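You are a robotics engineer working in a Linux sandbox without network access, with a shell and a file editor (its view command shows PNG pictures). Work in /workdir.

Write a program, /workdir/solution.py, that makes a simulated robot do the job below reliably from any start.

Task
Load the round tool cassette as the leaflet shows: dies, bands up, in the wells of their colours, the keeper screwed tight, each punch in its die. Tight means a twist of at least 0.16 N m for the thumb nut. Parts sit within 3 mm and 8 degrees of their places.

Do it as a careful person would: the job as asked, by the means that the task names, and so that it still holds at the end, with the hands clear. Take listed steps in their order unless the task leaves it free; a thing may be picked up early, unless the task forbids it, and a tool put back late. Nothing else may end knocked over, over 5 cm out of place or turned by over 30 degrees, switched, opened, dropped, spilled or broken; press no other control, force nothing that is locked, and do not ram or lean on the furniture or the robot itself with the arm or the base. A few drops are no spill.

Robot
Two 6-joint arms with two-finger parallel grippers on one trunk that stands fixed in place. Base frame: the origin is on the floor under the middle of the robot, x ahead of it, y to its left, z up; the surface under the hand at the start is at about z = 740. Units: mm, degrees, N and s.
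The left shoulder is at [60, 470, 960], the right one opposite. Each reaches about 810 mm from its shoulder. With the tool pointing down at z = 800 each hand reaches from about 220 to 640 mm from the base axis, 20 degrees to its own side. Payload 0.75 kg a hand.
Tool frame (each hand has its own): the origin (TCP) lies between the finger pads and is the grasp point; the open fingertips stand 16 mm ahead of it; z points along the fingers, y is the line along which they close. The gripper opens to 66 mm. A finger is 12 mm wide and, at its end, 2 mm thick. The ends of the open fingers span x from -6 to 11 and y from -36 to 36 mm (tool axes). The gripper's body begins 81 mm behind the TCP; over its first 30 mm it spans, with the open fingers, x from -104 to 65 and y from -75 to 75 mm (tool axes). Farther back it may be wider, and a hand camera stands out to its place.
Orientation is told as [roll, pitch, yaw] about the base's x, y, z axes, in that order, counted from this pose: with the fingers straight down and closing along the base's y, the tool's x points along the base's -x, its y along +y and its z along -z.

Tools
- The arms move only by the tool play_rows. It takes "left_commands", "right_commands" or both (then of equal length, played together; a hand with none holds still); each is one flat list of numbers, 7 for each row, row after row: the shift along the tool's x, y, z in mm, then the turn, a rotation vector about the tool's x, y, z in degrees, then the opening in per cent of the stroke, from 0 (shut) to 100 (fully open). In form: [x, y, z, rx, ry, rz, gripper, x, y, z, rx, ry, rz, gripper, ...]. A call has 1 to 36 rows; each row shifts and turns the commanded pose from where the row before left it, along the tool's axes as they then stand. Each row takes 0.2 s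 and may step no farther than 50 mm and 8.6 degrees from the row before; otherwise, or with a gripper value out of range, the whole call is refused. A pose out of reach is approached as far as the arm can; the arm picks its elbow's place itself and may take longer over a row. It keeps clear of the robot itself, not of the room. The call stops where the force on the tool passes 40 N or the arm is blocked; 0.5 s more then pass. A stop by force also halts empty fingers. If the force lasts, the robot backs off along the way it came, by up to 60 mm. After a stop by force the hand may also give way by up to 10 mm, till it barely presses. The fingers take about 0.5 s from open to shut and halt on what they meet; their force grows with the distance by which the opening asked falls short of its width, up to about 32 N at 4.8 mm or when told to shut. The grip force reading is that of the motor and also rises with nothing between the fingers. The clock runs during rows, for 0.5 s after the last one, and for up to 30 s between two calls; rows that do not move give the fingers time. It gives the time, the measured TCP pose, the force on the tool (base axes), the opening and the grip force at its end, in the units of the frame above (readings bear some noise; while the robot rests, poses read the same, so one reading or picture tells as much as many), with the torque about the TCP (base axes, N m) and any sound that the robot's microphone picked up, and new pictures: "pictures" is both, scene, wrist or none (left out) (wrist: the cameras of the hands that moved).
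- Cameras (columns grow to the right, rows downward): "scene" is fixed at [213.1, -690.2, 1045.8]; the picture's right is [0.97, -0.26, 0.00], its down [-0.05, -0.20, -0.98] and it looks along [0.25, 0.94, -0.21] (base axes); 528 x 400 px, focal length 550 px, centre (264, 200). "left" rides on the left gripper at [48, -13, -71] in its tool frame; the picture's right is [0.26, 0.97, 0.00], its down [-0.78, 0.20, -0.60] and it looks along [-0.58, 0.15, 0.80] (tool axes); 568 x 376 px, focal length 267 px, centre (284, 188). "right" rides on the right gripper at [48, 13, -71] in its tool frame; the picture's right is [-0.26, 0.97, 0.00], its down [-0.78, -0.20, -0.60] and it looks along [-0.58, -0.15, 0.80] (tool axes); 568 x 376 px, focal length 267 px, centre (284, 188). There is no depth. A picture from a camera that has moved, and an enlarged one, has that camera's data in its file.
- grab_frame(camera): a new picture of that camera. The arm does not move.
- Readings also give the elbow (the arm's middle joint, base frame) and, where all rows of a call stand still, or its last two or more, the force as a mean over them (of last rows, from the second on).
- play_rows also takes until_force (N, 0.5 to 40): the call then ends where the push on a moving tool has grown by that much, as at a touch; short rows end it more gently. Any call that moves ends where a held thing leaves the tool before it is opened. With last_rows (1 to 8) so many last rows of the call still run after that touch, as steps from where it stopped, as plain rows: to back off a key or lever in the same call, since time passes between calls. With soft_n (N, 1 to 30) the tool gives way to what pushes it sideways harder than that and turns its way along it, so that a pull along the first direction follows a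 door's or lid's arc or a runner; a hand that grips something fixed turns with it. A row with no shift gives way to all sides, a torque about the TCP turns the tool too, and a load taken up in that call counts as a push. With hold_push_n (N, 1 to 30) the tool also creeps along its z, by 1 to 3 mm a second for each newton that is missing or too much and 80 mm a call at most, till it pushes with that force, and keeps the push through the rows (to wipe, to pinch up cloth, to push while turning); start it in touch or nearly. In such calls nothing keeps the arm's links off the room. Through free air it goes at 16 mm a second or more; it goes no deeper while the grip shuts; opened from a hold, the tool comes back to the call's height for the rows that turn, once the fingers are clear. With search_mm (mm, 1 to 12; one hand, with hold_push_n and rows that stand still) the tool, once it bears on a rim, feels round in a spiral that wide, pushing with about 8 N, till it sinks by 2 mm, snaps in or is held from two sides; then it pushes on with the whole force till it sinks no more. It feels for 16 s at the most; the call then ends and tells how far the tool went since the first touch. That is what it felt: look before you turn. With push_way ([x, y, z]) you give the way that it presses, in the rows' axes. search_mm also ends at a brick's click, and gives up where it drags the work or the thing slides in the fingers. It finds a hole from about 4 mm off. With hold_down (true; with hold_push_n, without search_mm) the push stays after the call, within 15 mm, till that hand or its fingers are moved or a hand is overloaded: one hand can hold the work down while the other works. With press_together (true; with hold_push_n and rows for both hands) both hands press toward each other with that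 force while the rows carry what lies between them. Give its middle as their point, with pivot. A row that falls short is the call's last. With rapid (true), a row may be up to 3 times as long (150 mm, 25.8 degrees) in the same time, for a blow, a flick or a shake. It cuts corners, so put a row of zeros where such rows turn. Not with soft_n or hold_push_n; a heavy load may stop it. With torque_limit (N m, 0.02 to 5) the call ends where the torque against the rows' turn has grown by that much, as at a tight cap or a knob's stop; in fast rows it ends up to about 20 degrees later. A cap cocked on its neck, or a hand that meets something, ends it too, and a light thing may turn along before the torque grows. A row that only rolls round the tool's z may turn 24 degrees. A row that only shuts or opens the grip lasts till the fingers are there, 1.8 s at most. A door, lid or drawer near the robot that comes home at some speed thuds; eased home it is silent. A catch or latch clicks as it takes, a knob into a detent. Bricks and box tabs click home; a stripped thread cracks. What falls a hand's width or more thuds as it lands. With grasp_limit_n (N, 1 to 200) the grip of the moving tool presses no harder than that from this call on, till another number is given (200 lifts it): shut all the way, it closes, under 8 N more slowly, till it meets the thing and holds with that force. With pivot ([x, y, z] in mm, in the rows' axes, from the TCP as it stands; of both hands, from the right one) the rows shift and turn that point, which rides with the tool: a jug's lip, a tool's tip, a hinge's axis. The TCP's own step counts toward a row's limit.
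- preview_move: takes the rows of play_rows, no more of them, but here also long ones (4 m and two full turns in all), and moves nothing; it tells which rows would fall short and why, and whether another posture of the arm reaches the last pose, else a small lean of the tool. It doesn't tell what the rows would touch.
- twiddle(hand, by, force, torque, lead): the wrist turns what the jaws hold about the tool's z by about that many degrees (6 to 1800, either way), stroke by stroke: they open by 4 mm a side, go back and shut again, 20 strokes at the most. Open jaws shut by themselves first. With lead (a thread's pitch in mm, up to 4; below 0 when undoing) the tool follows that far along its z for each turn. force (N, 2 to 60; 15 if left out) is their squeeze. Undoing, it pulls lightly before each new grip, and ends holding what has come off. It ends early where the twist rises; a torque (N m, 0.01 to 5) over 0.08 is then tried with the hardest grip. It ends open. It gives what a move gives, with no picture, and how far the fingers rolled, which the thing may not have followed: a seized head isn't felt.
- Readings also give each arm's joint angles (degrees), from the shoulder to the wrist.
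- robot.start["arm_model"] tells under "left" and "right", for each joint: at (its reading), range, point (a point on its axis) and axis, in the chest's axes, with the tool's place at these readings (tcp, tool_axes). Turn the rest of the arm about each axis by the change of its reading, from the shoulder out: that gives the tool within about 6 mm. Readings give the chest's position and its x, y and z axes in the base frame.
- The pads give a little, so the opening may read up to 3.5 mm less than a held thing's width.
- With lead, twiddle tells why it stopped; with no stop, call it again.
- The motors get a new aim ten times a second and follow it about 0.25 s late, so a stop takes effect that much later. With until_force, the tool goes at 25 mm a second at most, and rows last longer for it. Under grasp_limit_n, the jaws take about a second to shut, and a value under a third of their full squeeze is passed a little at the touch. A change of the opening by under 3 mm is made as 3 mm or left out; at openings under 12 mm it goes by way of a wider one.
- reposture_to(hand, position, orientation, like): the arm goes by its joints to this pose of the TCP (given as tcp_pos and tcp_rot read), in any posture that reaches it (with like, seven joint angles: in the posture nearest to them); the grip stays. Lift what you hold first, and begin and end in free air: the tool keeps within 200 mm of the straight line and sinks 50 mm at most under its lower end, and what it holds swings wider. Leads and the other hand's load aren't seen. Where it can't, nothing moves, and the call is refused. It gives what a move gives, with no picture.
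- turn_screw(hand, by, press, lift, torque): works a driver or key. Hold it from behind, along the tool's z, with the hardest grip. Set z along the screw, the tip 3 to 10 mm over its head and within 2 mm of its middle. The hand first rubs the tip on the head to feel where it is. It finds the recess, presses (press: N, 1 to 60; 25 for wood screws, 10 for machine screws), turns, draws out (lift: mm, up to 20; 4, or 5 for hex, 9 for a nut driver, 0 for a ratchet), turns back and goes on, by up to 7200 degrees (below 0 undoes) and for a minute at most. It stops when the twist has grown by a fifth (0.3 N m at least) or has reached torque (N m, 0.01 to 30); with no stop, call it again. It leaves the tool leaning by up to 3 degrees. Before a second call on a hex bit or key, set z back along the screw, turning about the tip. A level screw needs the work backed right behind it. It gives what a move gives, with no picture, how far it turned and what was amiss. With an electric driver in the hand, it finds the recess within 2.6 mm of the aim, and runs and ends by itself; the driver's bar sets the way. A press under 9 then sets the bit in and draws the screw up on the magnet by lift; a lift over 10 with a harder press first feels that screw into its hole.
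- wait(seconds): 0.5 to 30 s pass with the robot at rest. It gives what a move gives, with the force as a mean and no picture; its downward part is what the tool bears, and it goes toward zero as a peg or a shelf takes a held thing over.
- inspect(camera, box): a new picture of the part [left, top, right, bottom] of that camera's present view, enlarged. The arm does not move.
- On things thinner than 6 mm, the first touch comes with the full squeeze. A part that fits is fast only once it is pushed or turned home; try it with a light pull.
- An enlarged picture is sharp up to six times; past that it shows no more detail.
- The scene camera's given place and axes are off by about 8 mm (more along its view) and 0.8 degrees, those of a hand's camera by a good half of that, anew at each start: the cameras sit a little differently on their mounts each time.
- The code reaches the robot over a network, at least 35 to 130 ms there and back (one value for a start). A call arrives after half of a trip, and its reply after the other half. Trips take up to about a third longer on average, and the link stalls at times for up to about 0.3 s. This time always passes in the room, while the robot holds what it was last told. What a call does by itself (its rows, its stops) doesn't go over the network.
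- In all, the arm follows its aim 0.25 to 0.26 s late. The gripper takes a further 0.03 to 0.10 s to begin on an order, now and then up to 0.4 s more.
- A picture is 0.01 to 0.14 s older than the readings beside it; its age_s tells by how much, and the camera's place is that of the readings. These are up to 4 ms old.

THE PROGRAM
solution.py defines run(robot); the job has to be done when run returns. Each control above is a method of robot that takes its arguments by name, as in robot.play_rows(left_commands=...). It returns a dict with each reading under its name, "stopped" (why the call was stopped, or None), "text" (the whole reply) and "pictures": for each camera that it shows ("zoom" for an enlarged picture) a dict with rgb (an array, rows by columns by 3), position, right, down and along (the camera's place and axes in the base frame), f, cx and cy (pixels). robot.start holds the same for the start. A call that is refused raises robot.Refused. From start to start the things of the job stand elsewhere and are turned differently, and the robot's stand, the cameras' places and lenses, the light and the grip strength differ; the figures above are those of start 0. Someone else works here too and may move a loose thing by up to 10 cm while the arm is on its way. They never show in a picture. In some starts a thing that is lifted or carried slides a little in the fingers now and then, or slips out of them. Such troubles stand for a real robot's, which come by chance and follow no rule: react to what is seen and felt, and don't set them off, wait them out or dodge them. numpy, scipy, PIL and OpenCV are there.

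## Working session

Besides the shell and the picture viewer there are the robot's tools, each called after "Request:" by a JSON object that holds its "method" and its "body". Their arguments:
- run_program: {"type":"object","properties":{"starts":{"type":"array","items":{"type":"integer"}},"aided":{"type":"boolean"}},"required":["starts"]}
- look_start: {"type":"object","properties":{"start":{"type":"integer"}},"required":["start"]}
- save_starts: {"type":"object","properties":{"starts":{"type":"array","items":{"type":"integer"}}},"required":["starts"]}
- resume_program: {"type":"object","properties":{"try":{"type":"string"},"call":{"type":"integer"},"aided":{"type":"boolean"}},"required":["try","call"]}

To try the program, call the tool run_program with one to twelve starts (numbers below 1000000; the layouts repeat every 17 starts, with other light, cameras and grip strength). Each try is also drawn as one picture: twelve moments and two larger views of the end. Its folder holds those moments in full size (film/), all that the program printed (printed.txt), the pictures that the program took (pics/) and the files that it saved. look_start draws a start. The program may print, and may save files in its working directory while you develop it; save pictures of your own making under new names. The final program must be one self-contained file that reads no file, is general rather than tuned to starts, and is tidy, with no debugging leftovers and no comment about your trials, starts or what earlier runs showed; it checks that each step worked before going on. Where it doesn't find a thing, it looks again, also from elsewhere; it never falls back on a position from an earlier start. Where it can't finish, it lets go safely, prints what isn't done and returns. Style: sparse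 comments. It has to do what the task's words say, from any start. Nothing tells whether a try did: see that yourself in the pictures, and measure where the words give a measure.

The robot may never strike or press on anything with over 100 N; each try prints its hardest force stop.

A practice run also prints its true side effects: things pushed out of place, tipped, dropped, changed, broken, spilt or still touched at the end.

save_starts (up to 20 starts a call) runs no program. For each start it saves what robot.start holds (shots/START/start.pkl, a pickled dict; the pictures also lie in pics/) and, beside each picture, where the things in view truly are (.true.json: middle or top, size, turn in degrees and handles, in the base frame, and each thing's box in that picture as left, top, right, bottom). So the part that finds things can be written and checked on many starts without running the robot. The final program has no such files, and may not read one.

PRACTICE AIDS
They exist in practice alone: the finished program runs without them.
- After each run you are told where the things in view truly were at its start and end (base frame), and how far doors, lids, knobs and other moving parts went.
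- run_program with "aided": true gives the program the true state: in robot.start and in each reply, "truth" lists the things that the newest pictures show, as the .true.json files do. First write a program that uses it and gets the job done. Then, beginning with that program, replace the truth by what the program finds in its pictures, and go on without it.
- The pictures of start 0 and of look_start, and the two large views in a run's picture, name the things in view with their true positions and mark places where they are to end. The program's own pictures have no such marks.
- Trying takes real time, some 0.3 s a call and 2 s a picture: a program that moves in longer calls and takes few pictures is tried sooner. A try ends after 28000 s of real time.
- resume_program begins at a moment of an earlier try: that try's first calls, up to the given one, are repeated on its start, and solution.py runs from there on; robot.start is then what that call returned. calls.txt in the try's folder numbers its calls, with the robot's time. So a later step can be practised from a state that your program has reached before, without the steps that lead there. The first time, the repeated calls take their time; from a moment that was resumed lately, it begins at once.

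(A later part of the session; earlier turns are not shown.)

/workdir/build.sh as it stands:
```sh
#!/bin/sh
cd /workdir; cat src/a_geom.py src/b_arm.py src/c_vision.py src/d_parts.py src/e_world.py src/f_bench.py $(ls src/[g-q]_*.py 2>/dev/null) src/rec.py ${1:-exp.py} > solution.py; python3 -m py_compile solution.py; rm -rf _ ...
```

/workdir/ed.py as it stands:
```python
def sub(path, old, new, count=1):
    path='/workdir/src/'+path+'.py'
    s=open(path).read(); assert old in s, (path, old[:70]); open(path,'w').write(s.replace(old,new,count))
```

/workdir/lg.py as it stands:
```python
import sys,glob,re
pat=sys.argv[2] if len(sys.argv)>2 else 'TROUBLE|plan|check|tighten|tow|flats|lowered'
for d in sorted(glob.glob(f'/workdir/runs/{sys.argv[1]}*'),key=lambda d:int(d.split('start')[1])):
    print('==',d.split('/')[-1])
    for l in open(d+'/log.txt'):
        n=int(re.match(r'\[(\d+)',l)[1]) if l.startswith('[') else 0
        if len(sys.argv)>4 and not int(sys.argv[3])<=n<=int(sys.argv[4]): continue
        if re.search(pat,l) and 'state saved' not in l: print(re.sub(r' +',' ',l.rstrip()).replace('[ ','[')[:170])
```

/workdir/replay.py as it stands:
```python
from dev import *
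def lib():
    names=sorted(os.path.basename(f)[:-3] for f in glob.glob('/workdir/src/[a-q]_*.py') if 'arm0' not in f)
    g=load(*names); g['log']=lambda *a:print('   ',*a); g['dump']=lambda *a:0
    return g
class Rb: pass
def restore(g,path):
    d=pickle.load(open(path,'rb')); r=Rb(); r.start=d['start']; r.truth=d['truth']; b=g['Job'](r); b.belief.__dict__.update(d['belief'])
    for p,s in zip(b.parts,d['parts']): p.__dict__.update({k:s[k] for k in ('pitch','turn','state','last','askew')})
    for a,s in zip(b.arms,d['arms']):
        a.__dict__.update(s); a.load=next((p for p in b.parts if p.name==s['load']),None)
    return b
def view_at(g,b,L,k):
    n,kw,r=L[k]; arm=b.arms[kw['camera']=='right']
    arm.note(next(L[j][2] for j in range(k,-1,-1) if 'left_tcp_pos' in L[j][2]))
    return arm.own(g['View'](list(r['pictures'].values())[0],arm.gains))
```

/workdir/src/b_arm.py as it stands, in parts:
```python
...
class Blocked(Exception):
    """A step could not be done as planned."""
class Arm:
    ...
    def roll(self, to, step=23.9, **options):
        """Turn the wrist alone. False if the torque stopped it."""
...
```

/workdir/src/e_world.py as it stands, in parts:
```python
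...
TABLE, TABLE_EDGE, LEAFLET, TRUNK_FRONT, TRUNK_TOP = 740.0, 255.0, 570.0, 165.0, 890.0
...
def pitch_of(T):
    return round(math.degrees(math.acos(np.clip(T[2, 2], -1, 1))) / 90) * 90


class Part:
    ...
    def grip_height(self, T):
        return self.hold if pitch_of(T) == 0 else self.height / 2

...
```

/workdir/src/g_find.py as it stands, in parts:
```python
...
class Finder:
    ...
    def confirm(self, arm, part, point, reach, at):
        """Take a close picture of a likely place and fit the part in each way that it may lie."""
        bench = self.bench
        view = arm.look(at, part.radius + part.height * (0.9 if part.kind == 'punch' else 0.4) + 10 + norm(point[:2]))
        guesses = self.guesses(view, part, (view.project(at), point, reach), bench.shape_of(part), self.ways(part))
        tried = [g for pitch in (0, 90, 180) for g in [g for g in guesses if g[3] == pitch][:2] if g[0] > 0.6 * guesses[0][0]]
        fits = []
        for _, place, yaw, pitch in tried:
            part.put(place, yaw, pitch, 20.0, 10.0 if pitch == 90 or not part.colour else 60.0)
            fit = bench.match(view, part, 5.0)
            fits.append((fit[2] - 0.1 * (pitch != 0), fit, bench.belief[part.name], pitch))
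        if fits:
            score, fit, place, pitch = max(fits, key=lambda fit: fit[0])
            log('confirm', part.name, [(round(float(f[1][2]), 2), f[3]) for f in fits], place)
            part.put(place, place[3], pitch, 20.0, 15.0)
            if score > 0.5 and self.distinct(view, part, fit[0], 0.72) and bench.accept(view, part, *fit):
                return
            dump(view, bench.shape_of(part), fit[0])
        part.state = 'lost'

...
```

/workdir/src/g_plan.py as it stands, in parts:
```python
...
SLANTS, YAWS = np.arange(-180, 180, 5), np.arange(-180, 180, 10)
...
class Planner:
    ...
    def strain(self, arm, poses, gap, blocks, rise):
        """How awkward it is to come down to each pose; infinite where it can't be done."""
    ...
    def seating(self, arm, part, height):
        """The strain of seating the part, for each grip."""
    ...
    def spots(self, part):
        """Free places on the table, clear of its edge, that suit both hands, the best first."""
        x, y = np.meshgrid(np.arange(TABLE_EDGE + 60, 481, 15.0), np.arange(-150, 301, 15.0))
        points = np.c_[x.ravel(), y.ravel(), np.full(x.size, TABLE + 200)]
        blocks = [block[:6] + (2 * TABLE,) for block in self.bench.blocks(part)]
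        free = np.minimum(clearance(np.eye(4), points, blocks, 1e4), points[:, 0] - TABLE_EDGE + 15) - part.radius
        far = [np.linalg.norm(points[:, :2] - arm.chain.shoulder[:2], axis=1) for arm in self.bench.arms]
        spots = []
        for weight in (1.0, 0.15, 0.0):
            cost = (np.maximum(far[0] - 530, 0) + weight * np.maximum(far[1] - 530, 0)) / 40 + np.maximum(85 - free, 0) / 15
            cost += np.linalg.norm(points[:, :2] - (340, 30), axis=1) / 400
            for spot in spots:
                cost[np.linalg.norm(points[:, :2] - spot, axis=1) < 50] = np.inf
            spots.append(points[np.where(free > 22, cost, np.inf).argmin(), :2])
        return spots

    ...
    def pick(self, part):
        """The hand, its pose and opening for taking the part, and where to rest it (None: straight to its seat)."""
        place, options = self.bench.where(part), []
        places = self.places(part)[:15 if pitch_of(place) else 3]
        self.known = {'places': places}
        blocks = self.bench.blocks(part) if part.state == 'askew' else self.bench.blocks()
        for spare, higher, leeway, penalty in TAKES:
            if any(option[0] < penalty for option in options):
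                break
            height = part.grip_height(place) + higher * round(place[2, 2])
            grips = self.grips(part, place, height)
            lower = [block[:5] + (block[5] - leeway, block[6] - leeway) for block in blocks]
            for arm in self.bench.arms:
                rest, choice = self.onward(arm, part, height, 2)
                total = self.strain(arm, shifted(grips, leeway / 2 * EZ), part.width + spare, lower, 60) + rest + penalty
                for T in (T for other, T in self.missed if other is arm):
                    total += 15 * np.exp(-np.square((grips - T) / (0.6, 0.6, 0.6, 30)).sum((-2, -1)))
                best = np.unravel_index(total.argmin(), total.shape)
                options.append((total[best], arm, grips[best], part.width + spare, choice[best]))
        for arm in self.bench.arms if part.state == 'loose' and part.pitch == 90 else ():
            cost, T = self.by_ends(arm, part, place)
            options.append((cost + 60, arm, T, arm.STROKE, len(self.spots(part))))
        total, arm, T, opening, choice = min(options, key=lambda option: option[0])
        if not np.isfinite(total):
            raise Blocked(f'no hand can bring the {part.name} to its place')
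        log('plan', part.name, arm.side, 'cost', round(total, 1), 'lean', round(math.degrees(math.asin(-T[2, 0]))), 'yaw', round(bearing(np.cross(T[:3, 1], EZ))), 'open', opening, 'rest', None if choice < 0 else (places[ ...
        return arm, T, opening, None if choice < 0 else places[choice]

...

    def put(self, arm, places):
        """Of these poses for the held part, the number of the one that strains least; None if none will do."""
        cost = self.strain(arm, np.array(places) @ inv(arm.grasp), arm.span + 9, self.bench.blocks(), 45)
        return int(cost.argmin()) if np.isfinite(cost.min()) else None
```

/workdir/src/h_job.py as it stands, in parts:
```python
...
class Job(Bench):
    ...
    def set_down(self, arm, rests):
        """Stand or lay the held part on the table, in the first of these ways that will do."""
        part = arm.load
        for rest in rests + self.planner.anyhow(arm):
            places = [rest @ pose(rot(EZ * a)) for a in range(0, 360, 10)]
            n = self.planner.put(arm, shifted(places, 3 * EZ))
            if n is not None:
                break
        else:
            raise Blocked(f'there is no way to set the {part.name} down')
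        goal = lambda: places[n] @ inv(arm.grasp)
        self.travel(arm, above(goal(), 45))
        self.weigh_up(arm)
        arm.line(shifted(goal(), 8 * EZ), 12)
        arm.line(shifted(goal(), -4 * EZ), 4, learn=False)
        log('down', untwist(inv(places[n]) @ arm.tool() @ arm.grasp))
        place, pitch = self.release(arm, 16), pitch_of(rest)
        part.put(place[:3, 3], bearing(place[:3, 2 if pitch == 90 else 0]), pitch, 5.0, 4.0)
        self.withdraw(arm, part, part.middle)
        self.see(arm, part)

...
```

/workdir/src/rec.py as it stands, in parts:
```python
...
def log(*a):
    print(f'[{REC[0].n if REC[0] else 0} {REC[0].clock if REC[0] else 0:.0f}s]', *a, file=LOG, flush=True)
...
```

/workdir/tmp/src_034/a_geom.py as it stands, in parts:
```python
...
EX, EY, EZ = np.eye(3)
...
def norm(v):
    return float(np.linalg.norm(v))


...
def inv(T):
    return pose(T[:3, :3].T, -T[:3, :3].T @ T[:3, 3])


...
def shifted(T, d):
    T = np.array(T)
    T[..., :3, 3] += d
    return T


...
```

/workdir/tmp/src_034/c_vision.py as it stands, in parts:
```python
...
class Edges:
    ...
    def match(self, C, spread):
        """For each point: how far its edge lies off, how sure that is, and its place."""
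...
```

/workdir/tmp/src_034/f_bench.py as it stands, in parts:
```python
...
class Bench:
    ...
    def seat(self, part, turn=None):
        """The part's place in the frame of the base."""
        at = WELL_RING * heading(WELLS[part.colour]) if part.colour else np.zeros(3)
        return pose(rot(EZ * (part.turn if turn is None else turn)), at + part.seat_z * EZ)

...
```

```bash
cd /workdir && cat src/e_world.py; python3 lg.py 038_start1000 'confirm|distinct|rummage' | head -70
```

```text
# ---------------------------------------------------------------- the table

TABLE, TABLE_EDGE, LEAFLET, TRUNK_FRONT, TRUNK_TOP = 740.0, 255.0, 570.0, 165.0, 890.0
PAD = np.array([3.0, 0.0, 10.0])


def pitch_of(T):
    return round(math.degrees(math.acos(np.clip(T[2, 2], -1, 1))) / 90) * 90


class Part:
    """A thing that is lost, loose on the table, held, seated in the base, or askew: at rest in any other way.

    Its frame stands on its foot, with z along its axis."""

    # radius, height, height and width of the grip, height of its foot in the cassette, of its mouth
    SIZES = {'base': (60.0, 58.0, 52.0, 8.0, 0.0, 0.0), 'die': (17.0, 26.0, 17.5, 34.0, 6.0, 18.0),
             'keeper': (49.0, 17.0, 13.0, 26.0, 32.0, 46.0), 'nut': (15.0, 16.0, 9.0, 30.0, 49.0, 58.0),
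             'punch': (9.0, 62.0, 48.0, 18.0, 16.0, 32.0), 'stand': (78.0, 24.0, 0.0, 0.0, 0.0, 0.0)}

    def __init__(self, belief, kind, shape, colour=None):
        self.belief, self.kind, self.shape, self.colour = belief, kind, shape, colour
        self.name = f'{colour} {kind}' if colour else kind
        self.radius, self.height, self.hold, self.width, self.seat_z, self.mouth_z = self.SIZES[kind]
        self.period = {'base': 360.0, 'keeper': 120.0, 'stand': 360.0}.get(kind, 60.0 if colour == 'yellow' else 0.0)
        self.size = math.hypot(self.radius, self.height / 2)
        self.pad = PAD - (2.5 * EX if kind == 'nut' else 0)
        self.relay_cost = 6.0 if kind == 'punch' else 2.5
        # how far it may be left to sink into its seat by itself
        self.drop = 4.5 if kind == 'die' else 0.0
        self.state, self.last, self.doubted = 'lost', None, False
        self.pitch, self.turn, self.askew = 0, 0.0, None

    def grip_height(self, T):
        return self.hold if pitch_of(T) == 0 else self.height / 2

    def rest(self, pitch):
        """How the part lies on the table: upright (0), on its side (90) or on its head (180)."""
        lift = {0: 0.0, 90: self.radius, 180: self.height}[abs(pitch)]
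        return pose(rot(EY * pitch), lift * EZ)

    def model(self, place):
        return pose(rot(EZ * place[3]), place[:3]) @ self.rest(self.pitch)

    @property
    def T(self):
        return self.askew if self.state == 'askew' else self.model(self.belief[self.name])

    @property
    def middle(self):
        return apply(self.T, self.height / 2 * EZ)

    def put(self, at, yaw, pitch, sigma, turn_sigma=60.0):
        self.pitch, self.state = pitch, 'loose'
        self.belief.reset(self.name, [at[0], at[1], TABLE, yaw], [sigma, sigma, 1.0, turn_sigma])

    def lose(self, near):
        self.state, self.last = 'lost', near

    def blocks(self, T=None):
        """Rounded boxes that cover it: x, y, yaw, half length, half width, radius, top."""
        T = self.T if T is None else T
        if self.kind == 'stand':
            return [(T[0, 3], T[1, 3], bearing(T[:3, 0]), 73.0, 28.0, 2.0, T[2, 3] + self.height)]
        if abs(T[2, 2]) < 0.5:
            x, y, z = apply(T, self.height / 2 * EZ)
            return [(x, y, bearing(T[:3, 2]), self.height / 2, self.radius, 0.0, z + self.radius)]
        ends = [(r, apply(T, [(x, y, low - 0.8), (x, y, high + 0.8)])) for x, y, r, low, high, _ in self.shape.solids]
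        return [(*end[0, :2], 0.0, 0.0, 0.0, r, end[:, 2].max()) for r, end in ends]

    def skin(self):
        return np.array([r * heading(a) + z * EZ for _, _, r, low, high, _ in self.shape.solids
                         for z in (low, high) for a in np.arange(0, 360, 360 // int(4 + r / 2))])


def hand_skin(gap):
    """Points all over the underside of the hand, in the tool frame."""
    points = []
    for corners in finger_corners(gap):
        corners = np.concatenate([corners, (corners[:, :2] + corners[:, 2:]) / 2], axis=1)
        for low, high, n in zip(corners, corners[1:], (4, 2, 2, 1)):
            points += [low + (high - low) * k / n for k in range(n)]
    for back, front, side, z in ((-25, 22, 77, -78), (35, 62, 27, -69), (35, 65, 27, -92), (-106, -40, 27, -93),
                                 (-108, -106, 27, -148)):
        x, y = np.meshgrid(np.linspace(back, front, 2 + (front - back) // 25), np.linspace(-side, side, side // 7 + 1))
        points.append(np.c_[x.ravel(), y.ravel(), np.full(x.size, z)])
    return np.vstack(points)


def clearance(poses, points, blocks, wall):
    """For each pose and point, the distance to the table, the leaning leaflet, the trunk and the blocks."""
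    X = (points @ np.swapaxes(poses[..., :3, :3], -1, -2) + poses[..., None, :3, 3]).astype(np.float32)
    x, y, z = X[..., 0], X[..., 1], X[..., 2]
    gap = np.minimum(z - TABLE, 0.9 * (wall + 0.45 * (z - TABLE) - x))
    gap = np.minimum(gap, np.maximum(x - TRUNK_FRONT, z - TRUNK_TOP))
    low, high = X.reshape(-1, 3).min(0) - 30, X.reshape(-1, 3).max(0) + 30
    for bx, by, yaw, length, width, radius, top in blocks:
        span = length + width + radius
        if top < low[2] or bx + span < low[0] or bx - span > high[0] or by + span < low[1] or by - span > high[1]:
            continue
        c, s = np.float32(heading(yaw)[:2])
        dx, dy = x - np.float32(bx), y - np.float32(by)
        along, across = np.abs(c * dx + s * dy) - np.float32(length), np.abs(c * dy - s * dx) - np.float32(width)
        aside = np.hypot(np.maximum(along, 0), np.maximum(across, 0)) - np.float32(radius + 2.5)
        gap = np.minimum(gap, np.maximum(aside, z - np.float32(top)))
    return gap


def above(T, height):
    """A pose higher up, and so far back that a leaning hand still sees where it is going."""
    y = T[..., :3, 1]
    ahead = unit(np.cross(y, EZ))
    lean = np.arcsin(np.clip(-T[..., 2, 0], -1, 1))
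    return shifted(T, height * (np.cross(ahead, y) - ahead * np.tan(np.maximum(lean - 0.25, 0))[..., None]))


== 038_start1000
[8 8s] confirm red die [(0.71, 0), (0.21, 90), (0.13, 180)] [305.32 126.87 740. 0. ]
[10 8s] confirm blue die [(0.09, 0), (0.03, 90), (0.0, 90)] [445.42 97.43 740. 0. ]
[11 8s] confirm yellow punch [(0.09, 0)] [514.06 203.04 740. 0. ]
[12 8s] confirm red punch [(0.22, 0), (0.22, 90), (0.26, 90), (0.26, 180)] [291.49 142.83 740. 0. ]
[13 8s] confirm blue punch [(0.16, 0), (0.28, 90), (0.2, 90), (0.17, 180)] [419.25 114.92 740. 348. ]
[16 14s] confirm base [(0.81, 0), (0.81, 0)] [430.09 67.42 740. 100. ]
[17 14s] confirm yellow die [(0.62, 0), (0.07, 180)] [547.36 210.33 740. -17.34]
[17 14s] distinct yellow die 54 71
[21 18s] confirm red die [(0.22, 90), (0.23, 90)] [545.43 33.78 740. 48. ]
[22 18s] confirm red punch [(0.66, 0), (0.24, 90), (0.27, 90)] [551.29 52.42 740. 0. ]
[22 18s] distinct red punch 39 50
[26 26s] confirm stand [(0.73, 0), (0.68, 0)] [517.41 -131.55 740. 260. ]
[27 26s] confirm blue die [(0.74, 0), (0.22, 180)] [612.15 40.48 740. 0. ]
[29 26s] confirm nut [(0.85, 0), (0.27, 90), (0.23, 90)] [449.02 -247.35 740. 0. ]
[29 26s] distinct nut 23 25
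[30 26s] confirm yellow punch [(0.68, 0), (0.37, 90), (0.37, 90), (0.08, 180)] [581.09 -124.67 740. 0. ]
[30 26s] distinct yellow punch 35 50
[31 26s] confirm blue punch [(0.23, 0)] [652.4 -165.22 740. 0. ]
[32 26s] confirm blue punch [(0.1, 0), (0.28, 90), (0.23, 90), (0.12, 180)] [574.13 52.09 740. 324. ]
[35 32s] confirm blue die [(0.16, 90), (0.14, 90), (0.09, 180)] [476.56 -120.98 740. 228. ]
[39 32s] confirm blue punch [(0.18, 0), (0.34, 90), (0.37, 90), (0.19, 180)] [485.04 -147.85 740. 156. ]
[40 32s] confirm blue punch [(0.2, 0)] [649.94 -168.91 740. 0. ]
[43 36s] confirm red die [(0.72, 0), (0.14, 180)] [310.26 117.98 740. 0. ]
[44 36s] confirm blue die [(0.07, 0), (0.12, 90), (0.12, 90), (0.07, 180)] [474.66 -137.83 740. 0. ]
[45 36s] confirm keeper [(0.7, 0), (0.7, 0)] [342.66 -109.29 740. 110. ]
[46 36s] confirm blue punch [(0.16, 0), (0.43, 90), (0.57, 90), (0.15, 180)] [485.36 -147.84 740. 156. ]
[50 45s] confirm red die [(0.79, 0), (0.2, 90), (0.47, 180)] [301.02 124.06 740. 0. ]
[60 58s] confirm blue die [(0.07, 0), (0.12, 90), (0.13, 90), (0.05, 180)] [431.83 -136.24 740. 0. ]
[61 58s] confirm blue punch [(0.19, 0), (0.62, 90), (0.62, 90), (0.12, 180)] [487.69 -146.06 740. 156. ]
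[67 68s] confirm blue punch [(0.26, 0)] [534.1 55.52 740. 0. ]
[70 71s] confirm blue die [(0.56, 0), (0.13, 90), (0.14, 90), (0.16, 180)] [606.99 44.02 740. 0. ]
[71 71s] confirm blue punch [(0.29, 0), (0.24, 90), (0.34, 90), (0.56, 180)] [565.77 50.15 740. 0. ]
[74 74s] confirm blue die [(0.62, 0), (0.21, 90), (0.13, 90), (0.17, 180)] [604.9 44.98 740. 0. ]
[74 74s] distinct blue die 37 56
[80 86s] confirm blue punch [(0.19, 0), (0.55, 90), (0.39, 90), (0.28, 180)] [485.24 -146.6 740. 156. ]
[83 88s] confirm red die [(0.64, 0), (0.3, 180)] [304.67 124.02 740. 0. ]
[83 88s] distinct red die 46 72
[84 88s] confirm blue punch [(0.15, 0), (0.51, 90), (0.36, 90), (0.27, 180)] [485.94 -147.42 740. 156. ]
[653 899s] confirm blue punch [(0.2, 0)] [655.01 -159.26 740. 0. ]
[656 901s] confirm blue punch [(0.18, 0), (0.31, 90), (0.34, 90), (0.21, 180)] [487.06 -145.55 740. 156. ]
[657 901s] confirm blue punch [(0.21, 0)] [653.81 -160.08 740. 0. ]
[660 904s] confirm blue punch [(0.6, 90), (0.46, 90), (0.13, 180)] [485.57 -148.07 740. 156. ]
[671 921s] confirm blue punch [(0.21, 0)] [654.3 -172.27 740. 0. ]
[674 923s] confirm blue punch [(0.22, 0), (0.66, 90), (0.66, 90), (0.14, 180)] [485.26 -146.93 740. 156. ]
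[689 947s] confirm blue punch [(0.17, 0), (0.51, 90), (0.35, 90), (0.2, 180)] [486.91 -145.93 740. 156. ]
[692 949s] confirm blue punch [(0.16, 0), (0.53, 90), (0.35, 90), (0.25, 180)] [486.36 -149. 740. 156. ]
[703 968s] confirm blue punch [(0.19, 0)] [655.19 -158.55 740. 0. ]
[706 970s] confirm blue punch [(0.2, 0), (0.35, 90), (0.43, 90), (0.22, 180)] [486.72 -145.31 740. 156. ]
[707 970s] confirm blue punch [(0.19, 0)] [652.64 -160.01 740. 0. ]
[710 974s] confirm blue punch [(0.6, 90), (0.44, 90), (0.16, 180)] [484.86 -148.67 740. 156. ]
[721 990s] confirm blue punch [(0.22, 0)] [655.85 -171.25 740. 0. ]
[724 992s] confirm blue punch [(0.22, 0), (0.63, 90), (0.63, 90), (0.12, 180)] [480.62 -157.66 740. 144. ]
[739 1015s] confirm blue punch [(0.16, 0), (0.53, 90), (0.37, 90), (0.2, 180)] [486.72 -146.73 740. 156. ]
[742 1018s] confirm blue punch [(0.17, 0), (0.51, 90), (0.35, 90), (0.28, 180)] [486.69 -148.79 740. 156. ]
[753 1036s] confirm blue punch [(0.22, 0)] [656.15 -159.23 740. 0. ]
[756 1038s] confirm blue punch [(0.18, 0), (0.34, 90), (0.37, 90), (0.2, 180)] [486.83 -145.3 740. 156. ]
[757 1038s] confirm blue punch [(0.19, 0)] [653.12 -160.23 740. 0. ]
[760 1042s] confirm blue punch [(0.17, 0), (0.56, 90), (0.45, 90), (0.14, 180)] [485.46 -148.22 740. 156. ]
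[771 1058s] confirm blue punch [(0.2, 0)] [654.17 -171.45 740. 0. ]
[774 1060s] confirm blue punch [(0.24, 0), (0.68, 90), (0.68, 90), (0.14, 180)] [480.2 -157.59 740. 144. ]
[789 1083s] confirm blue punch [(0.16, 0), (0.5, 90), (0.4, 90), (0.25, 180)] [486.51 -146.47 740. 156. ]
[792 1086s] confirm blue punch [(0.18, 0), (0.53, 90), (0.37, 90), (0.26, 180)] [486.51 -148.43 740. 156. ]
[803 1104s] confirm blue punch [(0.22, 0)] [655.27 -159.66 740. 0. ]
[806 1106s] confirm blue punch [(0.19, 0), (0.35, 90), (0.36, 90), (0.21, 180)] [485.75 -145.27 740. 156. ]
[807 1106s] confirm blue punch [(0.2, 0)] [651.54 -160. 740. 0. ]
[810 1110s] confirm blue punch [(0.14, 0), (0.57, 90), (0.45, 90), (0.13, 180)] [485.1 -148.73 740. 156. ]
[823 1128s] confirm blue punch [(0.18, 0), (0.62, 90), (0.62, 90), (0.14, 180)] [485.66 -146.58 740. 156. ]
[838 1151s] confirm blue punch [(0.18, 0), (0.54, 90), (0.38, 90), (0.23, 180)] [486.38 -147.99 740. 156. ]
[841 1154s] confirm blue punch [(0.17, 0), (0.37, 90), (0.34, 90), (0.27, 180)] [486.43 -145.78 740. 156. ]
```

```bash
cd /workdir && python3 lg.py 038_start1000 'blue punch' 835 1100 | head -60; ls runs/038_start1000 | head -30; cat fits.py
```

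```text
== 038_start1000
[838 1151s] confirm blue punch [(0.18, 0), (0.54, 90), (0.38, 90), (0.23, 180)] [486.38 -147.99 740. 156. ]
[841 1154s] confirm blue punch [(0.17, 0), (0.37, 90), (0.34, 90), (0.27, 180)] [486.43 -145.78 740. 156. ]
[841 1154s] TRUTH blue punch [457.0, -135.0, 749.0] -117.0 90 | believed lost 90 [0. 0. 31.] 0
[852 1172s] confirm blue punch [(0.21, 0)] [655.61 -158.04 740. 0. ]
[855 1174s] confirm blue punch [(0.19, 0), (0.36, 90), (0.38, 90), (0.18, 180)] [485.82 -145.27 740. 156. ]
[856 1174s] confirm blue punch [(0.2, 0)] [653.22 -159.97 740. 0. ]
[859 1177s] confirm blue punch [(0.58, 90), (0.45, 90)] [485.14 -148.37 740. 156. ]
[872 1196s] confirm blue punch [(0.18, 0), (0.6, 90), (0.6, 90), (0.1, 180)] [485.63 -146.92 740. 156. ]
[887 1219s] confirm blue punch [(0.16, 0), (0.52, 90), (0.38, 90), (0.23, 180)] [486.25 -148.91 740. 156. ]
[890 1221s] confirm blue punch [(0.17, 0), (0.5, 90), (0.38, 90), (0.27, 180)] [486.31 -149.46 740. 156. ]
[901 1240s] confirm blue punch [(0.22, 0)] [655.92 -160.01 740. 0. ]
[904 1242s] confirm blue punch [(0.16, 0), (0.34, 90), (0.52, 90), (0.21, 180)] [486.65 -145.62 740. 156. ]
[905 1242s] confirm blue punch [(0.2, 0)] [652.85 -159.89 740. 0. ]
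[908 1245s] confirm blue punch [(0.61, 90), (0.46, 90), (0.18, 180)] [485.23 -148.96 740. 156. ]
[908 1245s] distinct blue punch 41 50
[908 1245s] fit blue punch 90 0.61 miss [-1.43 -1.51 0.5 -3.43 0.34 -0.09] surprise 0.8
[908 1245s] TRUTH blue punch [457.0, -135.0, 749.0] -117.0 90 | believed loose 90 [458.98 -135.84 748.93] 153
[908 1245s] plan blue punch right cost 16.3 lean -30 yaw 153 open 40.0 rest (array([315., 0., 740.]), 0)
[910 1253s] fit blue punch 90 0.55 miss [-0.38 0.09 -1.71 0.3 -0.18 0.2 ] surprise 1.4
[912 1255s] fit blue punch 90 0.58 miss [0.54 -0.09 0.4 0.05 -0.01 -0.59] surprise 1.4
[916 1260s] held blue punch 0.67 [-0.31 -0.32 -0.16 -0.24 0.36 0.1 ] gap 16.9
[918 1264s] held blue punch 0.65 [-0.24 0.14 -0.06 0.09 -0.8 0.02] gap 16.9
[924 1274s] fit blue punch 0 0.73 miss [-0.09 -0.47 -1.38 0.05 0.22 5.36] surprise 1.0
[924 1274s] TRUTH blue punch [313.0, 4.0, 771.0] 162.0 0 | believed loose 0 [314.38 2.66 771.33] 148
[924 1274s] plan blue punch left cost 0.2 lean 0 yaw -62 open 40.0 rest None
[927 1284s] fit blue punch 0 0.55 miss [-0.42 1.41 -0.39 -0.36 -0.11 3.49] surprise 1.6
[929 1286s] fit blue punch 0 0.51 miss [0.27 -0. 0.08 0.17 -0.04 1.59] surprise 1.1
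[933 1290s] held blue punch 0.68 [-1.3 0.98 0.01 0.56 -0.41 0. ] gap 16.9
[933 1290s] TRUTH blue punch [314.0, 7.0, 815.0] 162.0 1 | believed held 0 [0. 0. 31.] 0
[936 1294s] held blue punch 0.68 [0.06 -0.18 0.22 -0.21 0.03 -0. ] gap 16.9
[939 1296s] held blue punch 0.63 [0.04 0.06 -0.02 0.11 -0.07 -0.1 ] gap 16.9
[951 1317s] held blue punch 0.64 [6.92 -4.25 1.17 -5.54 -9.04 0.06] gap 16.9
[954 1319s] held blue punch 0.72 [0.08 -0.01 0.18 0. 0.09 -0. ] gap 16.9
[957 1322s] held blue punch 0.7 [-0.07 -0.09 -0.11 -0.12 -0.02 -0.09] gap 16.9
[968 1336s] check blue punch 0.73 [-0.86 -0.1 -0.05 -0.07 0.34 0.01]
[968 1336s] judge blue punch [-0.86 -0.1 -0.05 -0.07 0.34 0.01] True
[968 1336s] TRUTH blue punch [449.0, 100.0, 787.0] 141.0 0 | believed seated 0 [449.79 99.71 787.32] 131
calls.txt
film
film.png
fit_008_001.jpg
fit_010_002.jpg
fit_011_003.jpg
fit_012_004.jpg
fit_013_005.jpg
fit_016_006.jpg
fit_017_007.jpg
fit_021_008.jpg
fit_022_009.jpg
fit_026_010.jpg
fit_027_011.jpg
fit_029_012.jpg
fit_030_013.jpg
fit_031_014.jpg
fit_032_015.jpg
fit_035_016.jpg
fit_039_017.jpg
fit_040_018.jpg
fit_043_019.jpg
fit_044_020.jpg
fit_045_021.jpg
fit_046_022.jpg
fit_050_023.jpg
fit_060_024.jpg
fit_061_025.jpg
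fit_067_026.jpg
fit_070_027.jpg
import sys
from dev import *
d=sorted(glob.glob(f'/workdir/runs/{sys.argv[1]}*'))[0]
lo,hi=(int(sys.argv[2]),int(sys.argv[3])) if len(sys.argv)>3 else (0,9999)
fs=[f for f in sorted(glob.glob(d+'/fit_*.jpg')) if lo<=int(os.path.basename(f).split('_')[1])<=hi]
cols=int(sys.argv[4]) if len(sys.argv)>4 else 6
w=min(1920//cols,640)
sheet([cv2.imread(f) for f in fs],cols=cols,cell=(w,int(w*.8)),labels=[os.path.basename(f)[4:-4] for f in fs])
```

```bash
cd /workdir && python3 fits.py 038_start1000 656 712 4
```

```text
(no output)
```

View /workdir/tmp/m.png

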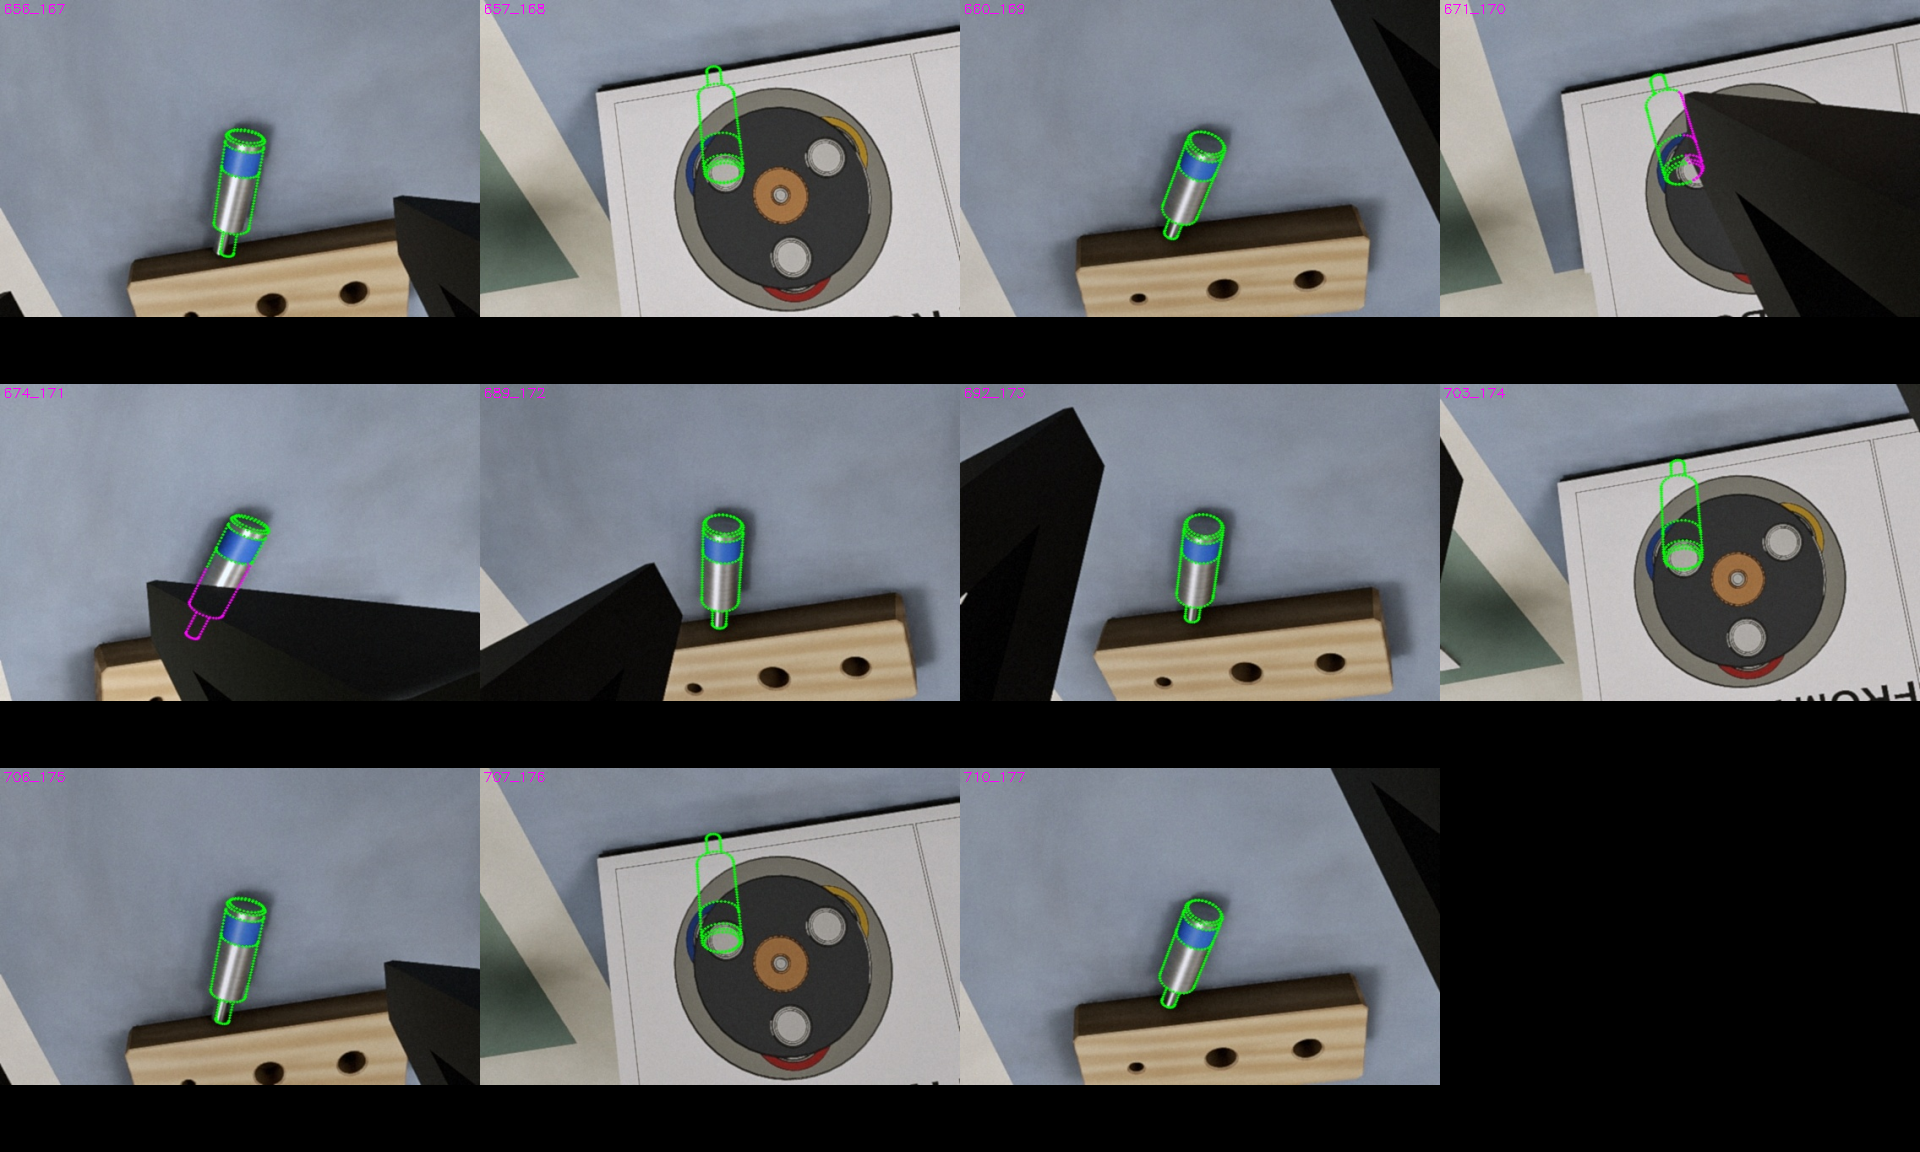

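```bash
cd /workdir && cat > t50.py <<'EOF'
import glob,re,numpy as np,collections
rows=[]
for d in sorted(glob.glob('/workdir/runs/0[23]*')):
    try: L=open(d+'/log.txt').read().split('\n')
    except: continue
    truth=collections.defaultdict(list)
    for l in L:
        m=re.match(r'\[(\d+) .*?TRUTH (.+?) \[(.+?)\] (\S+) (\S+) \|',l)
        if m: truth[m[2]].append((int(m[1]),np.array(eval('['+m[3]+']')),float(m[5])))
    for l in L:
        m=re.match(r'\[(\d+) .*?confirm (.+?) (\[\(.+?\)\]) \[(.+?)\]',l)
        if not m or m[2] not in truth: continue
        n=int(m[1]); fits=eval(m[3]); place=np.array([float(v) for v in m[4].split()])
        s,p=max(fits,key=lambda f:f[0]-0.1*(f[1]!=0))
        t=next((t for t in truth[m[2]] if t[0]>=n),None)
        if t is None: continue
        h={'punch':31,'die':13}.get(m[2].split()[-1],8)
        mid=place[:2]+(h*np.array([np.cos(np.radians(place[3])),np.sin(np.radians(place[3]))]) if p==90 else 0)
        ok=np.linalg.norm(mid-t[1][:2])<32 and abs(t[2]-p)<30
        rows.append((m[2].split()[-1],p,s,ok,d.split('/')[-1],n,m[2],place,t))
for kind in ('punch','die','nut','keeper','base'):
    for p in (0,90,180):
        r=[x for x in rows if x[0]==kind and x[1]==p]
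        if not r: continue
        print(kind,p,' '.join(f"{lo:.2f}:{sum(x[3] for x in r if lo<=x[2]<lo+.05)}/{sum(not x[3] for x in r if lo<=x[2]<lo+.05)}" for lo in np.arange(.35,.75,.05)))
for x in rows:
    if not x[3] and x[1] and x[2]>=0.5: print(x[4],x[5],x[6],x[1],x[2],x[7].round(),x[8][1],x[8][2])
EOF
python3 t50.py | head -70
```

```text
punch 0 0.35:1/1 0.40:0/0 0.45:1/1 0.50:5/0 0.55:14/1 0.60:34/1 0.65:64/0 0.70:73/0
punch 90 0.35:7/1 0.40:3/2 0.45:1/1 0.50:19/0 0.55:15/0 0.60:18/1 0.65:12/0 0.70:2/0
punch 180 0.35:0/1 0.40:0/0 0.45:0/0 0.50:0/0 0.55:0/1 0.60:0/0 0.65:0/0 0.70:0/0
die 0 0.35:0/0 0.40:2/3 0.45:5/1 0.50:2/0 0.55:28/0 0.60:45/0 0.65:110/0 0.70:107/0
die 90 0.35:0/2 0.40:0/0 0.45:0/0 0.50:0/0 0.55:0/0 0.60:1/0 0.65:0/0 0.70:0/0
die 180 0.35:0/0 0.40:0/0 0.45:0/0 0.50:0/0 0.55:0/0 0.60:0/0 0.65:0/0 0.70:0/0
nut 0 0.35:0/2 0.40:0/1 0.45:0/0 0.50:0/0 0.55:1/0 0.60:0/0 0.65:4/0 0.70:10/0
nut 90 0.35:0/9 0.40:0/15 0.45:0/20 0.50:0/9 0.55:0/2 0.60:0/3 0.65:0/0 0.70:0/1
nut 180 0.35:0/2 0.40:0/1 0.45:0/0 0.50:0/0 0.55:0/0 0.60:0/0 0.65:0/0 0.70:0/0
keeper 0 0.35:1/3 0.40:1/0 0.45:1/1 0.50:0/0 0.55:1/0 0.60:5/0 0.65:20/0 0.70:41/0
base 0 0.35:0/0 0.40:0/0 0.45:0/0 0.50:0/0 0.55:0/0 0.60:0/0 0.65:0/0 0.70:0/0
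020_start9 29 nut 90 0.63 [582. -36. 740.  36.] [ 511. -345.  748.] 0.0
024_start0 17 nut 90 0.73 [586. 127. 740.  84.] [ 580. -153.  748.] 0.0
024_start0 18 nut 90 0.54 [396.  30. 740.  36.] [ 580. -153.  748.] 0.0
024_start5 29 nut 90 0.55 [564. -19. 740. 120.] [333.  24. 748.] 0.0
024_start9 18 red punch 90 0.61 [425. 155. 740. 348.] [572. -12. 771.] 0.0
024_start9 33 nut 90 0.64 [580. -39. 740.  36.] [ 511. -345.  748.] 0.0
025_start26 28 nut 90 0.63 [576. -37. 740.  36.] [ 511. -345.  748.] 0.0
027_start102 18 nut 90 0.51 [583. 155. 740. 252.] [ 580. -153.  748.] 0.0
032_start109 30 nut 90 0.54 [545. 106. 740. 228.] [286.  -7. 748.] 0.0
032_start110 12 nut 90 0.51 [440. 165. 740. 252.] [257. -57. 748.] 0.0
032_start110 29 nut 90 0.51 [ 614. -151.  740.  252.] [257. -57. 748.] 0.0
032_start111 33 nut 90 0.55 [584. -38. 740.  36.] [ 511. -345.  748.] 0.0
037_start5 29 nut 90 0.54 [566. -18. 740. 120.] [333.  24. 748.] 0.0
038_start1000 71 blue punch 180 0.56 [566.  50. 740.   0.] [ 457. -135.  749.] 90.0
038_start1011 37 nut 90 0.54 [ 615. -152.  740.  252.] [257. -57. 748.] 0.0
038_start300 28 nut 90 0.5 [650. -47. 740. 276.] [420. -26. 748.] 0.0
038_start306 18 nut 90 0.5 [585. 145. 740.  84.] [ 580. -153.  748.] 0.0
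```

```bash
cd /workdir && cat > e60.py <<'EOF'
from ed import sub
sub('g_find', """            fits.append((fit[2] - 0.1 * (pitch != 0), fit, bench.belief[part.name], pitch))
""", """            usual = pitch == 0 or (pitch == 90 and part.kind == 'punch')
            fits.append((fit[2] - 0.1 * (not usual), fit, bench.belief[part.name], pitch))
""")
sub('g_plan', '''        """Free places on the table, clear of its edge, that suit both hands, the best first."""
        x, y = np.meshgrid(np.arange(TABLE_EDGE + 60, 481, 15.0), np.arange(-150, 301, 15.0))''',
'''        """Free places on the table, clear of its edge: first one that suits both hands, then some that suit one."""
        x, y = np.meshgrid(np.arange(TABLE_EDGE + 60, 481, 15.0), np.arange(-300, 301, 15.0))''')
sub('g_plan', '''        far = [np.linalg.norm(points[:, :2] - arm.chain.shoulder[:2], axis=1) for arm in self.bench.arms]
        spots = []
        for weight in (1.0, 0.15, 0.0):
            cost = (np.maximum(far[0] - 530, 0) + weight * np.maximum(far[1] - 530, 0)) / 40 + np.maximum(85 - free, 0) / 15
''', '''        far = np.array([np.linalg.norm(points[:, :2] - arm.chain.shoulder[:2], axis=1) for arm in self.bench.arms])
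        spots = []
        for weights in ((1, 1), (1, 0.15), (1, 0), (0, 1)):
            cost = weights @ np.maximum(far - 530, 0) / 40 + np.maximum(85 - free, 0) / 15
''')
sub('g_plan', '''        places = self.places(part)[:15 if pitch_of(place) else 3]
''', '''        places, upright = self.places(part), len(self.spots(part))
        places = places[:upright + 12 * bool(pitch_of(place))]
''')
sub('g_plan', "options.append((cost + 60, arm, T, arm.STROKE, len(self.spots(part))))", "options.append((cost + 60, arm, T, arm.STROKE, upright))")
sub('g_plan', '''    def put(self, arm, places):
        """Of these poses for the held part, the number of the one that strains least; None if none will do."""
        cost = self.strain(arm, np.array(places) @ inv(arm.grasp), arm.span + 9, self.bench.blocks(), 45)
''', '''    def afterwards(self, part, rest):
        """For each turn of the part at this resting place, the least strain in taking it on to its seat."""
        height = part.grip_height(rest)
        grips, blocks = self.grips(part, rest, height), self.bench.blocks(part)
        costs = [(self.strain(arm, grips, part.width + 22, blocks, 60), self.seating(arm, part, height)) for arm in self.bench.arms]
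        return np.array([min(20, *((np.roll(take, -k, 1) + seat).min() for take, seat in costs)) for k in range(len(YAWS))])

    def put(self, arm, places, more=0.0):
        """Of these poses for the held part, the number of the one that strains least; None if none will do."""
        cost = self.strain(arm, np.array(places) @ inv(arm.grasp), arm.span + 9, self.bench.blocks(), 45) + more
''')
sub('h_job', '''            n = self.planner.put(arm, shifted(places, 3 * EZ))
            if n is not None:
                break
        else:
            raise Blocked(f'there is no way to set the {part.name} down')
        goal''', '''            if self.planner.put(arm, shifted(places, 3 * EZ)) is not None:
                break
        else:
            raise Blocked(f'there is no way to set the {part.name} down')
        n = self.planner.put(arm, shifted(places, 3 * EZ), self.planner.afterwards(part, rest))
        part.relay_cost += 2
        goal''')
EOF
python3 e60.py && ./build.sh && cat t13.py && grep -n "def hand_axes" -A6 src/a_geom.py
```

```text
from replay import *
import time
from t10 import truth
g=lib(); globals().update(g)
def tn(p,T):
    for n in T:
        if (p.kind in n.split()[-1:] or (p.kind == 'keeper' and 'keeper' in n)) and (not p.colour or p.colour in n): return n
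out=[]
g['log']=lambda *a:out.append(f"{a[1][0]+a[1].split()[-1][:2]}:{a[2][0]}{a[4]}/{a[6]}{'R%d'%a[-1][1] if a[-1] is not None else ''}")
for s in map(int,sys.argv[1:]) if sys.argv[1:] else range(17):
    r=Rb(); r.start=pickle.load(open(f'shots/{s}/start.pkl','rb')); b=Job(r); T=truth(s); P=b.planner; out.clear()
    for p in b.parts:
        n=tn(p,T)
        if n is None: print('missing',p.name); continue
        t=T[n]
        if t['tilt']>10:
            yaw={5:48,14:151}[s]; p.put(np.array(t['centre'])-31*heading(yaw),yaw,90,1)
        else: p.put(t['centre'],t['yaw'],0,1)
    t0=time.time()
    for p in b.loading:
        if p.state=='lost': continue
        try:
            if p is b.nut and P.berth() is not None:
                d=P.berth(); out.append(f'TOW{d[:2].round()}{P.hold(b.keeper,50)[0].side}'); b.belief.x[b.belief.slots['base'][:2]]+=d[:2]
            b.wall = max([LEAFLET] + [apply(b.where(q), q.skin())[:,0].max()+5 for q in (b.base, p)])
            P.pick(p)
        except Blocked as e: out.append('!!'+p.name)
        p.state='seated'
    print(s,*out,round(time.time()-t0,1))
86:def hand_axes(yaw, lean):
87-    """Fingers down, leaning by `lean` so that they point along `yaw`."""
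88-    return rot(EZ * yaw) @ rot(-EY * lean) @ DOWN
89-
90-
```

```bash
cd /workdir && nproc && (for k in "0 1 2 3" "4 5 6 7" "8 9 10 11" "12 13 14 15 16"; do python3 t13.py $k & done; wait) 2>&1 | sort -n
```

```text
2
0 rdi:l2.1/-10 ydi:l0.0/0 bdi:l0.3/5 kke:l2.2/15 nnu:r5.5/-15R0 ypu:l1.9/15 rpu:l0.0/0 bpu:r4.7/30 29.2
1 rdi:l0.1/0 ydi:l2.9/15 bdi:l0.0/0 kke:l0.0/0 nnu:r2.6/0R0 ypu:l0.4/5 rpu:r6.1/0R0 bpu:l0.4/10 22.9
2 rdi:l0.2/0 ydi:l0.0/0 bdi:l0.2/0 kke:l0.7/10 nnu:l0.0/0 ypu:l2.4/20 rpu:l1.0/15 bpu:r4.5/30 22.4
3 rdi:l0.3/0 ydi:l0.1/0 bdi:l0.1/0 kke:l1.6/10 nnu:l4.8/-15R0 ypu:l0.4/0 rpu:r6.2/0R0 bpu:r6.1/0R0 18.2
4 rdi:l1.2/15 ydi:l0.0/0 bdi:l0.1/0 kke:l1.1/10 nnu:l0.0/0 ypu:r6.3/5R0 rpu:l1.3/15 bpu:l1.0/-5 29.5
5 rdi:l2.5/15 ydi:l1.9/20 bdi:r2.9/25 kke:r5.9/0R0 TOW[-23.  19.]left nnu:l0.4/0 ypu:r31.3/40R90 rpu:l6.0/35 bpu:l0.6/10 25.6
6 rdi:l2.9/20 ydi:l0.1/0 bdi:l3.1/25 kke:l3.7/20 nnu:l0.9/0 ypu:l0.1/0 rpu:l1.2/15 bpu:r3.3/25 20.1
7 rdi:l0.1/0 ydi:l0.0/0 bdi:l0.3/0 kke:l1.2/10 nnu:l0.0/0 ypu:l0.7/10 rpu:l0.1/5 bpu:l2.8/20 18.9
8 rdi:l0.2/0 ydi:l0.5/5 bdi:l0.2/0 kke:r0.9/10 nnu:l0.2/0 ypu:r5.0/20 rpu:l0.1/0 bpu:r1.5/20 27.3
9 rdi:l0.3/0 ydi:l2.8/25 bdi:l4.3/20 kke:r0.0/0 nnu:r0.2/0 ypu:l7.4/15 rpu:r5.8/30 bpu:l1.1/15 28.4
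10 rdi:l0.1/0 ydi:l0.3/5 bdi:l0.4/10 kke:r2.5/0R0 nnu:r3.7/10R0 ypu:l5.7/30 rpu:l1.9/15 bpu:l0.1/5 21.4
11 rdi:l0.1/0 ydi:l0.3/0 bdi:l0.1/0 kke:l4.6/20 nnu:l3.9/10R0 ypu:r13.1/35R0 rpu:r3.1/25 bpu:l0.0/0 19.0
12 rdi:l0.4/5 ydi:l1.3/-5 bdi:l0.0/0 kke:r2.6/0R0 nnu:l0.1/0 ypu:l2.0/10 rpu:l0.4/10 bpu:r7.4/20R0 28.3
13 rdi:l1.4/20 ydi:l4.6/30 bdi:l2.5/15 kke:r4.8/5R0 TOW[-54.  45.]left nnu:l0.5/0 ypu:l3.6/20 rpu:r7.4/20R0 bpu:r6.2/0R0 32.6
14 rdi:l0.1/0 ydi:l2.3/20 bdi:l8.6/35 kke:r2.5/0R0 nnu:r2.5/0R0 ypu:r7.7/20R0 rpu:l2.2/20 bpu:r16.1/-30R0 24.5
15 rdi:l0.3/5 ydi:l2.0/15 bdi:l0.1/0 kke:r0.7/5 nnu:r10.2/20R0 ypu:r4.6/25 rpu:r1.5/20 bpu:r0.9/10 16.6
16 rdi:l0.9/10 ydi:l0.0/0 bdi:l0.0/0 kke:l9.3/30 nnu:l1.8/0 ypu:r6.3/0R0 rpu:r1.7/20 bpu:r6.5/35 13.6
```

```bash
cd /workdir && ./build.sh && python3 -c "import ast;ast.parse(open('solution.py').read())" && grep -n "afterwards\|relay_cost\|usual" solution.py
```

```text
852:        self.relay_cost = 6.0 if kind == 'punch' else 2.5
1230:            usual = pitch == 0 or (pitch == 90 and part.kind == 'punch')
1231:            fits.append((fit[2] - 0.1 * (not usual), fit, bench.belief[part.name], pitch))
1436:                total = self.resting(arm, part, n, height) + part.relay_cost + after
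1501:    def afterwards(self, part, rest):
1638:        n = self.planner.put(arm, shifted(places, 3 * EZ), self.planner.afterwards(part, rest))
1639:        part.relay_cost += 2
```

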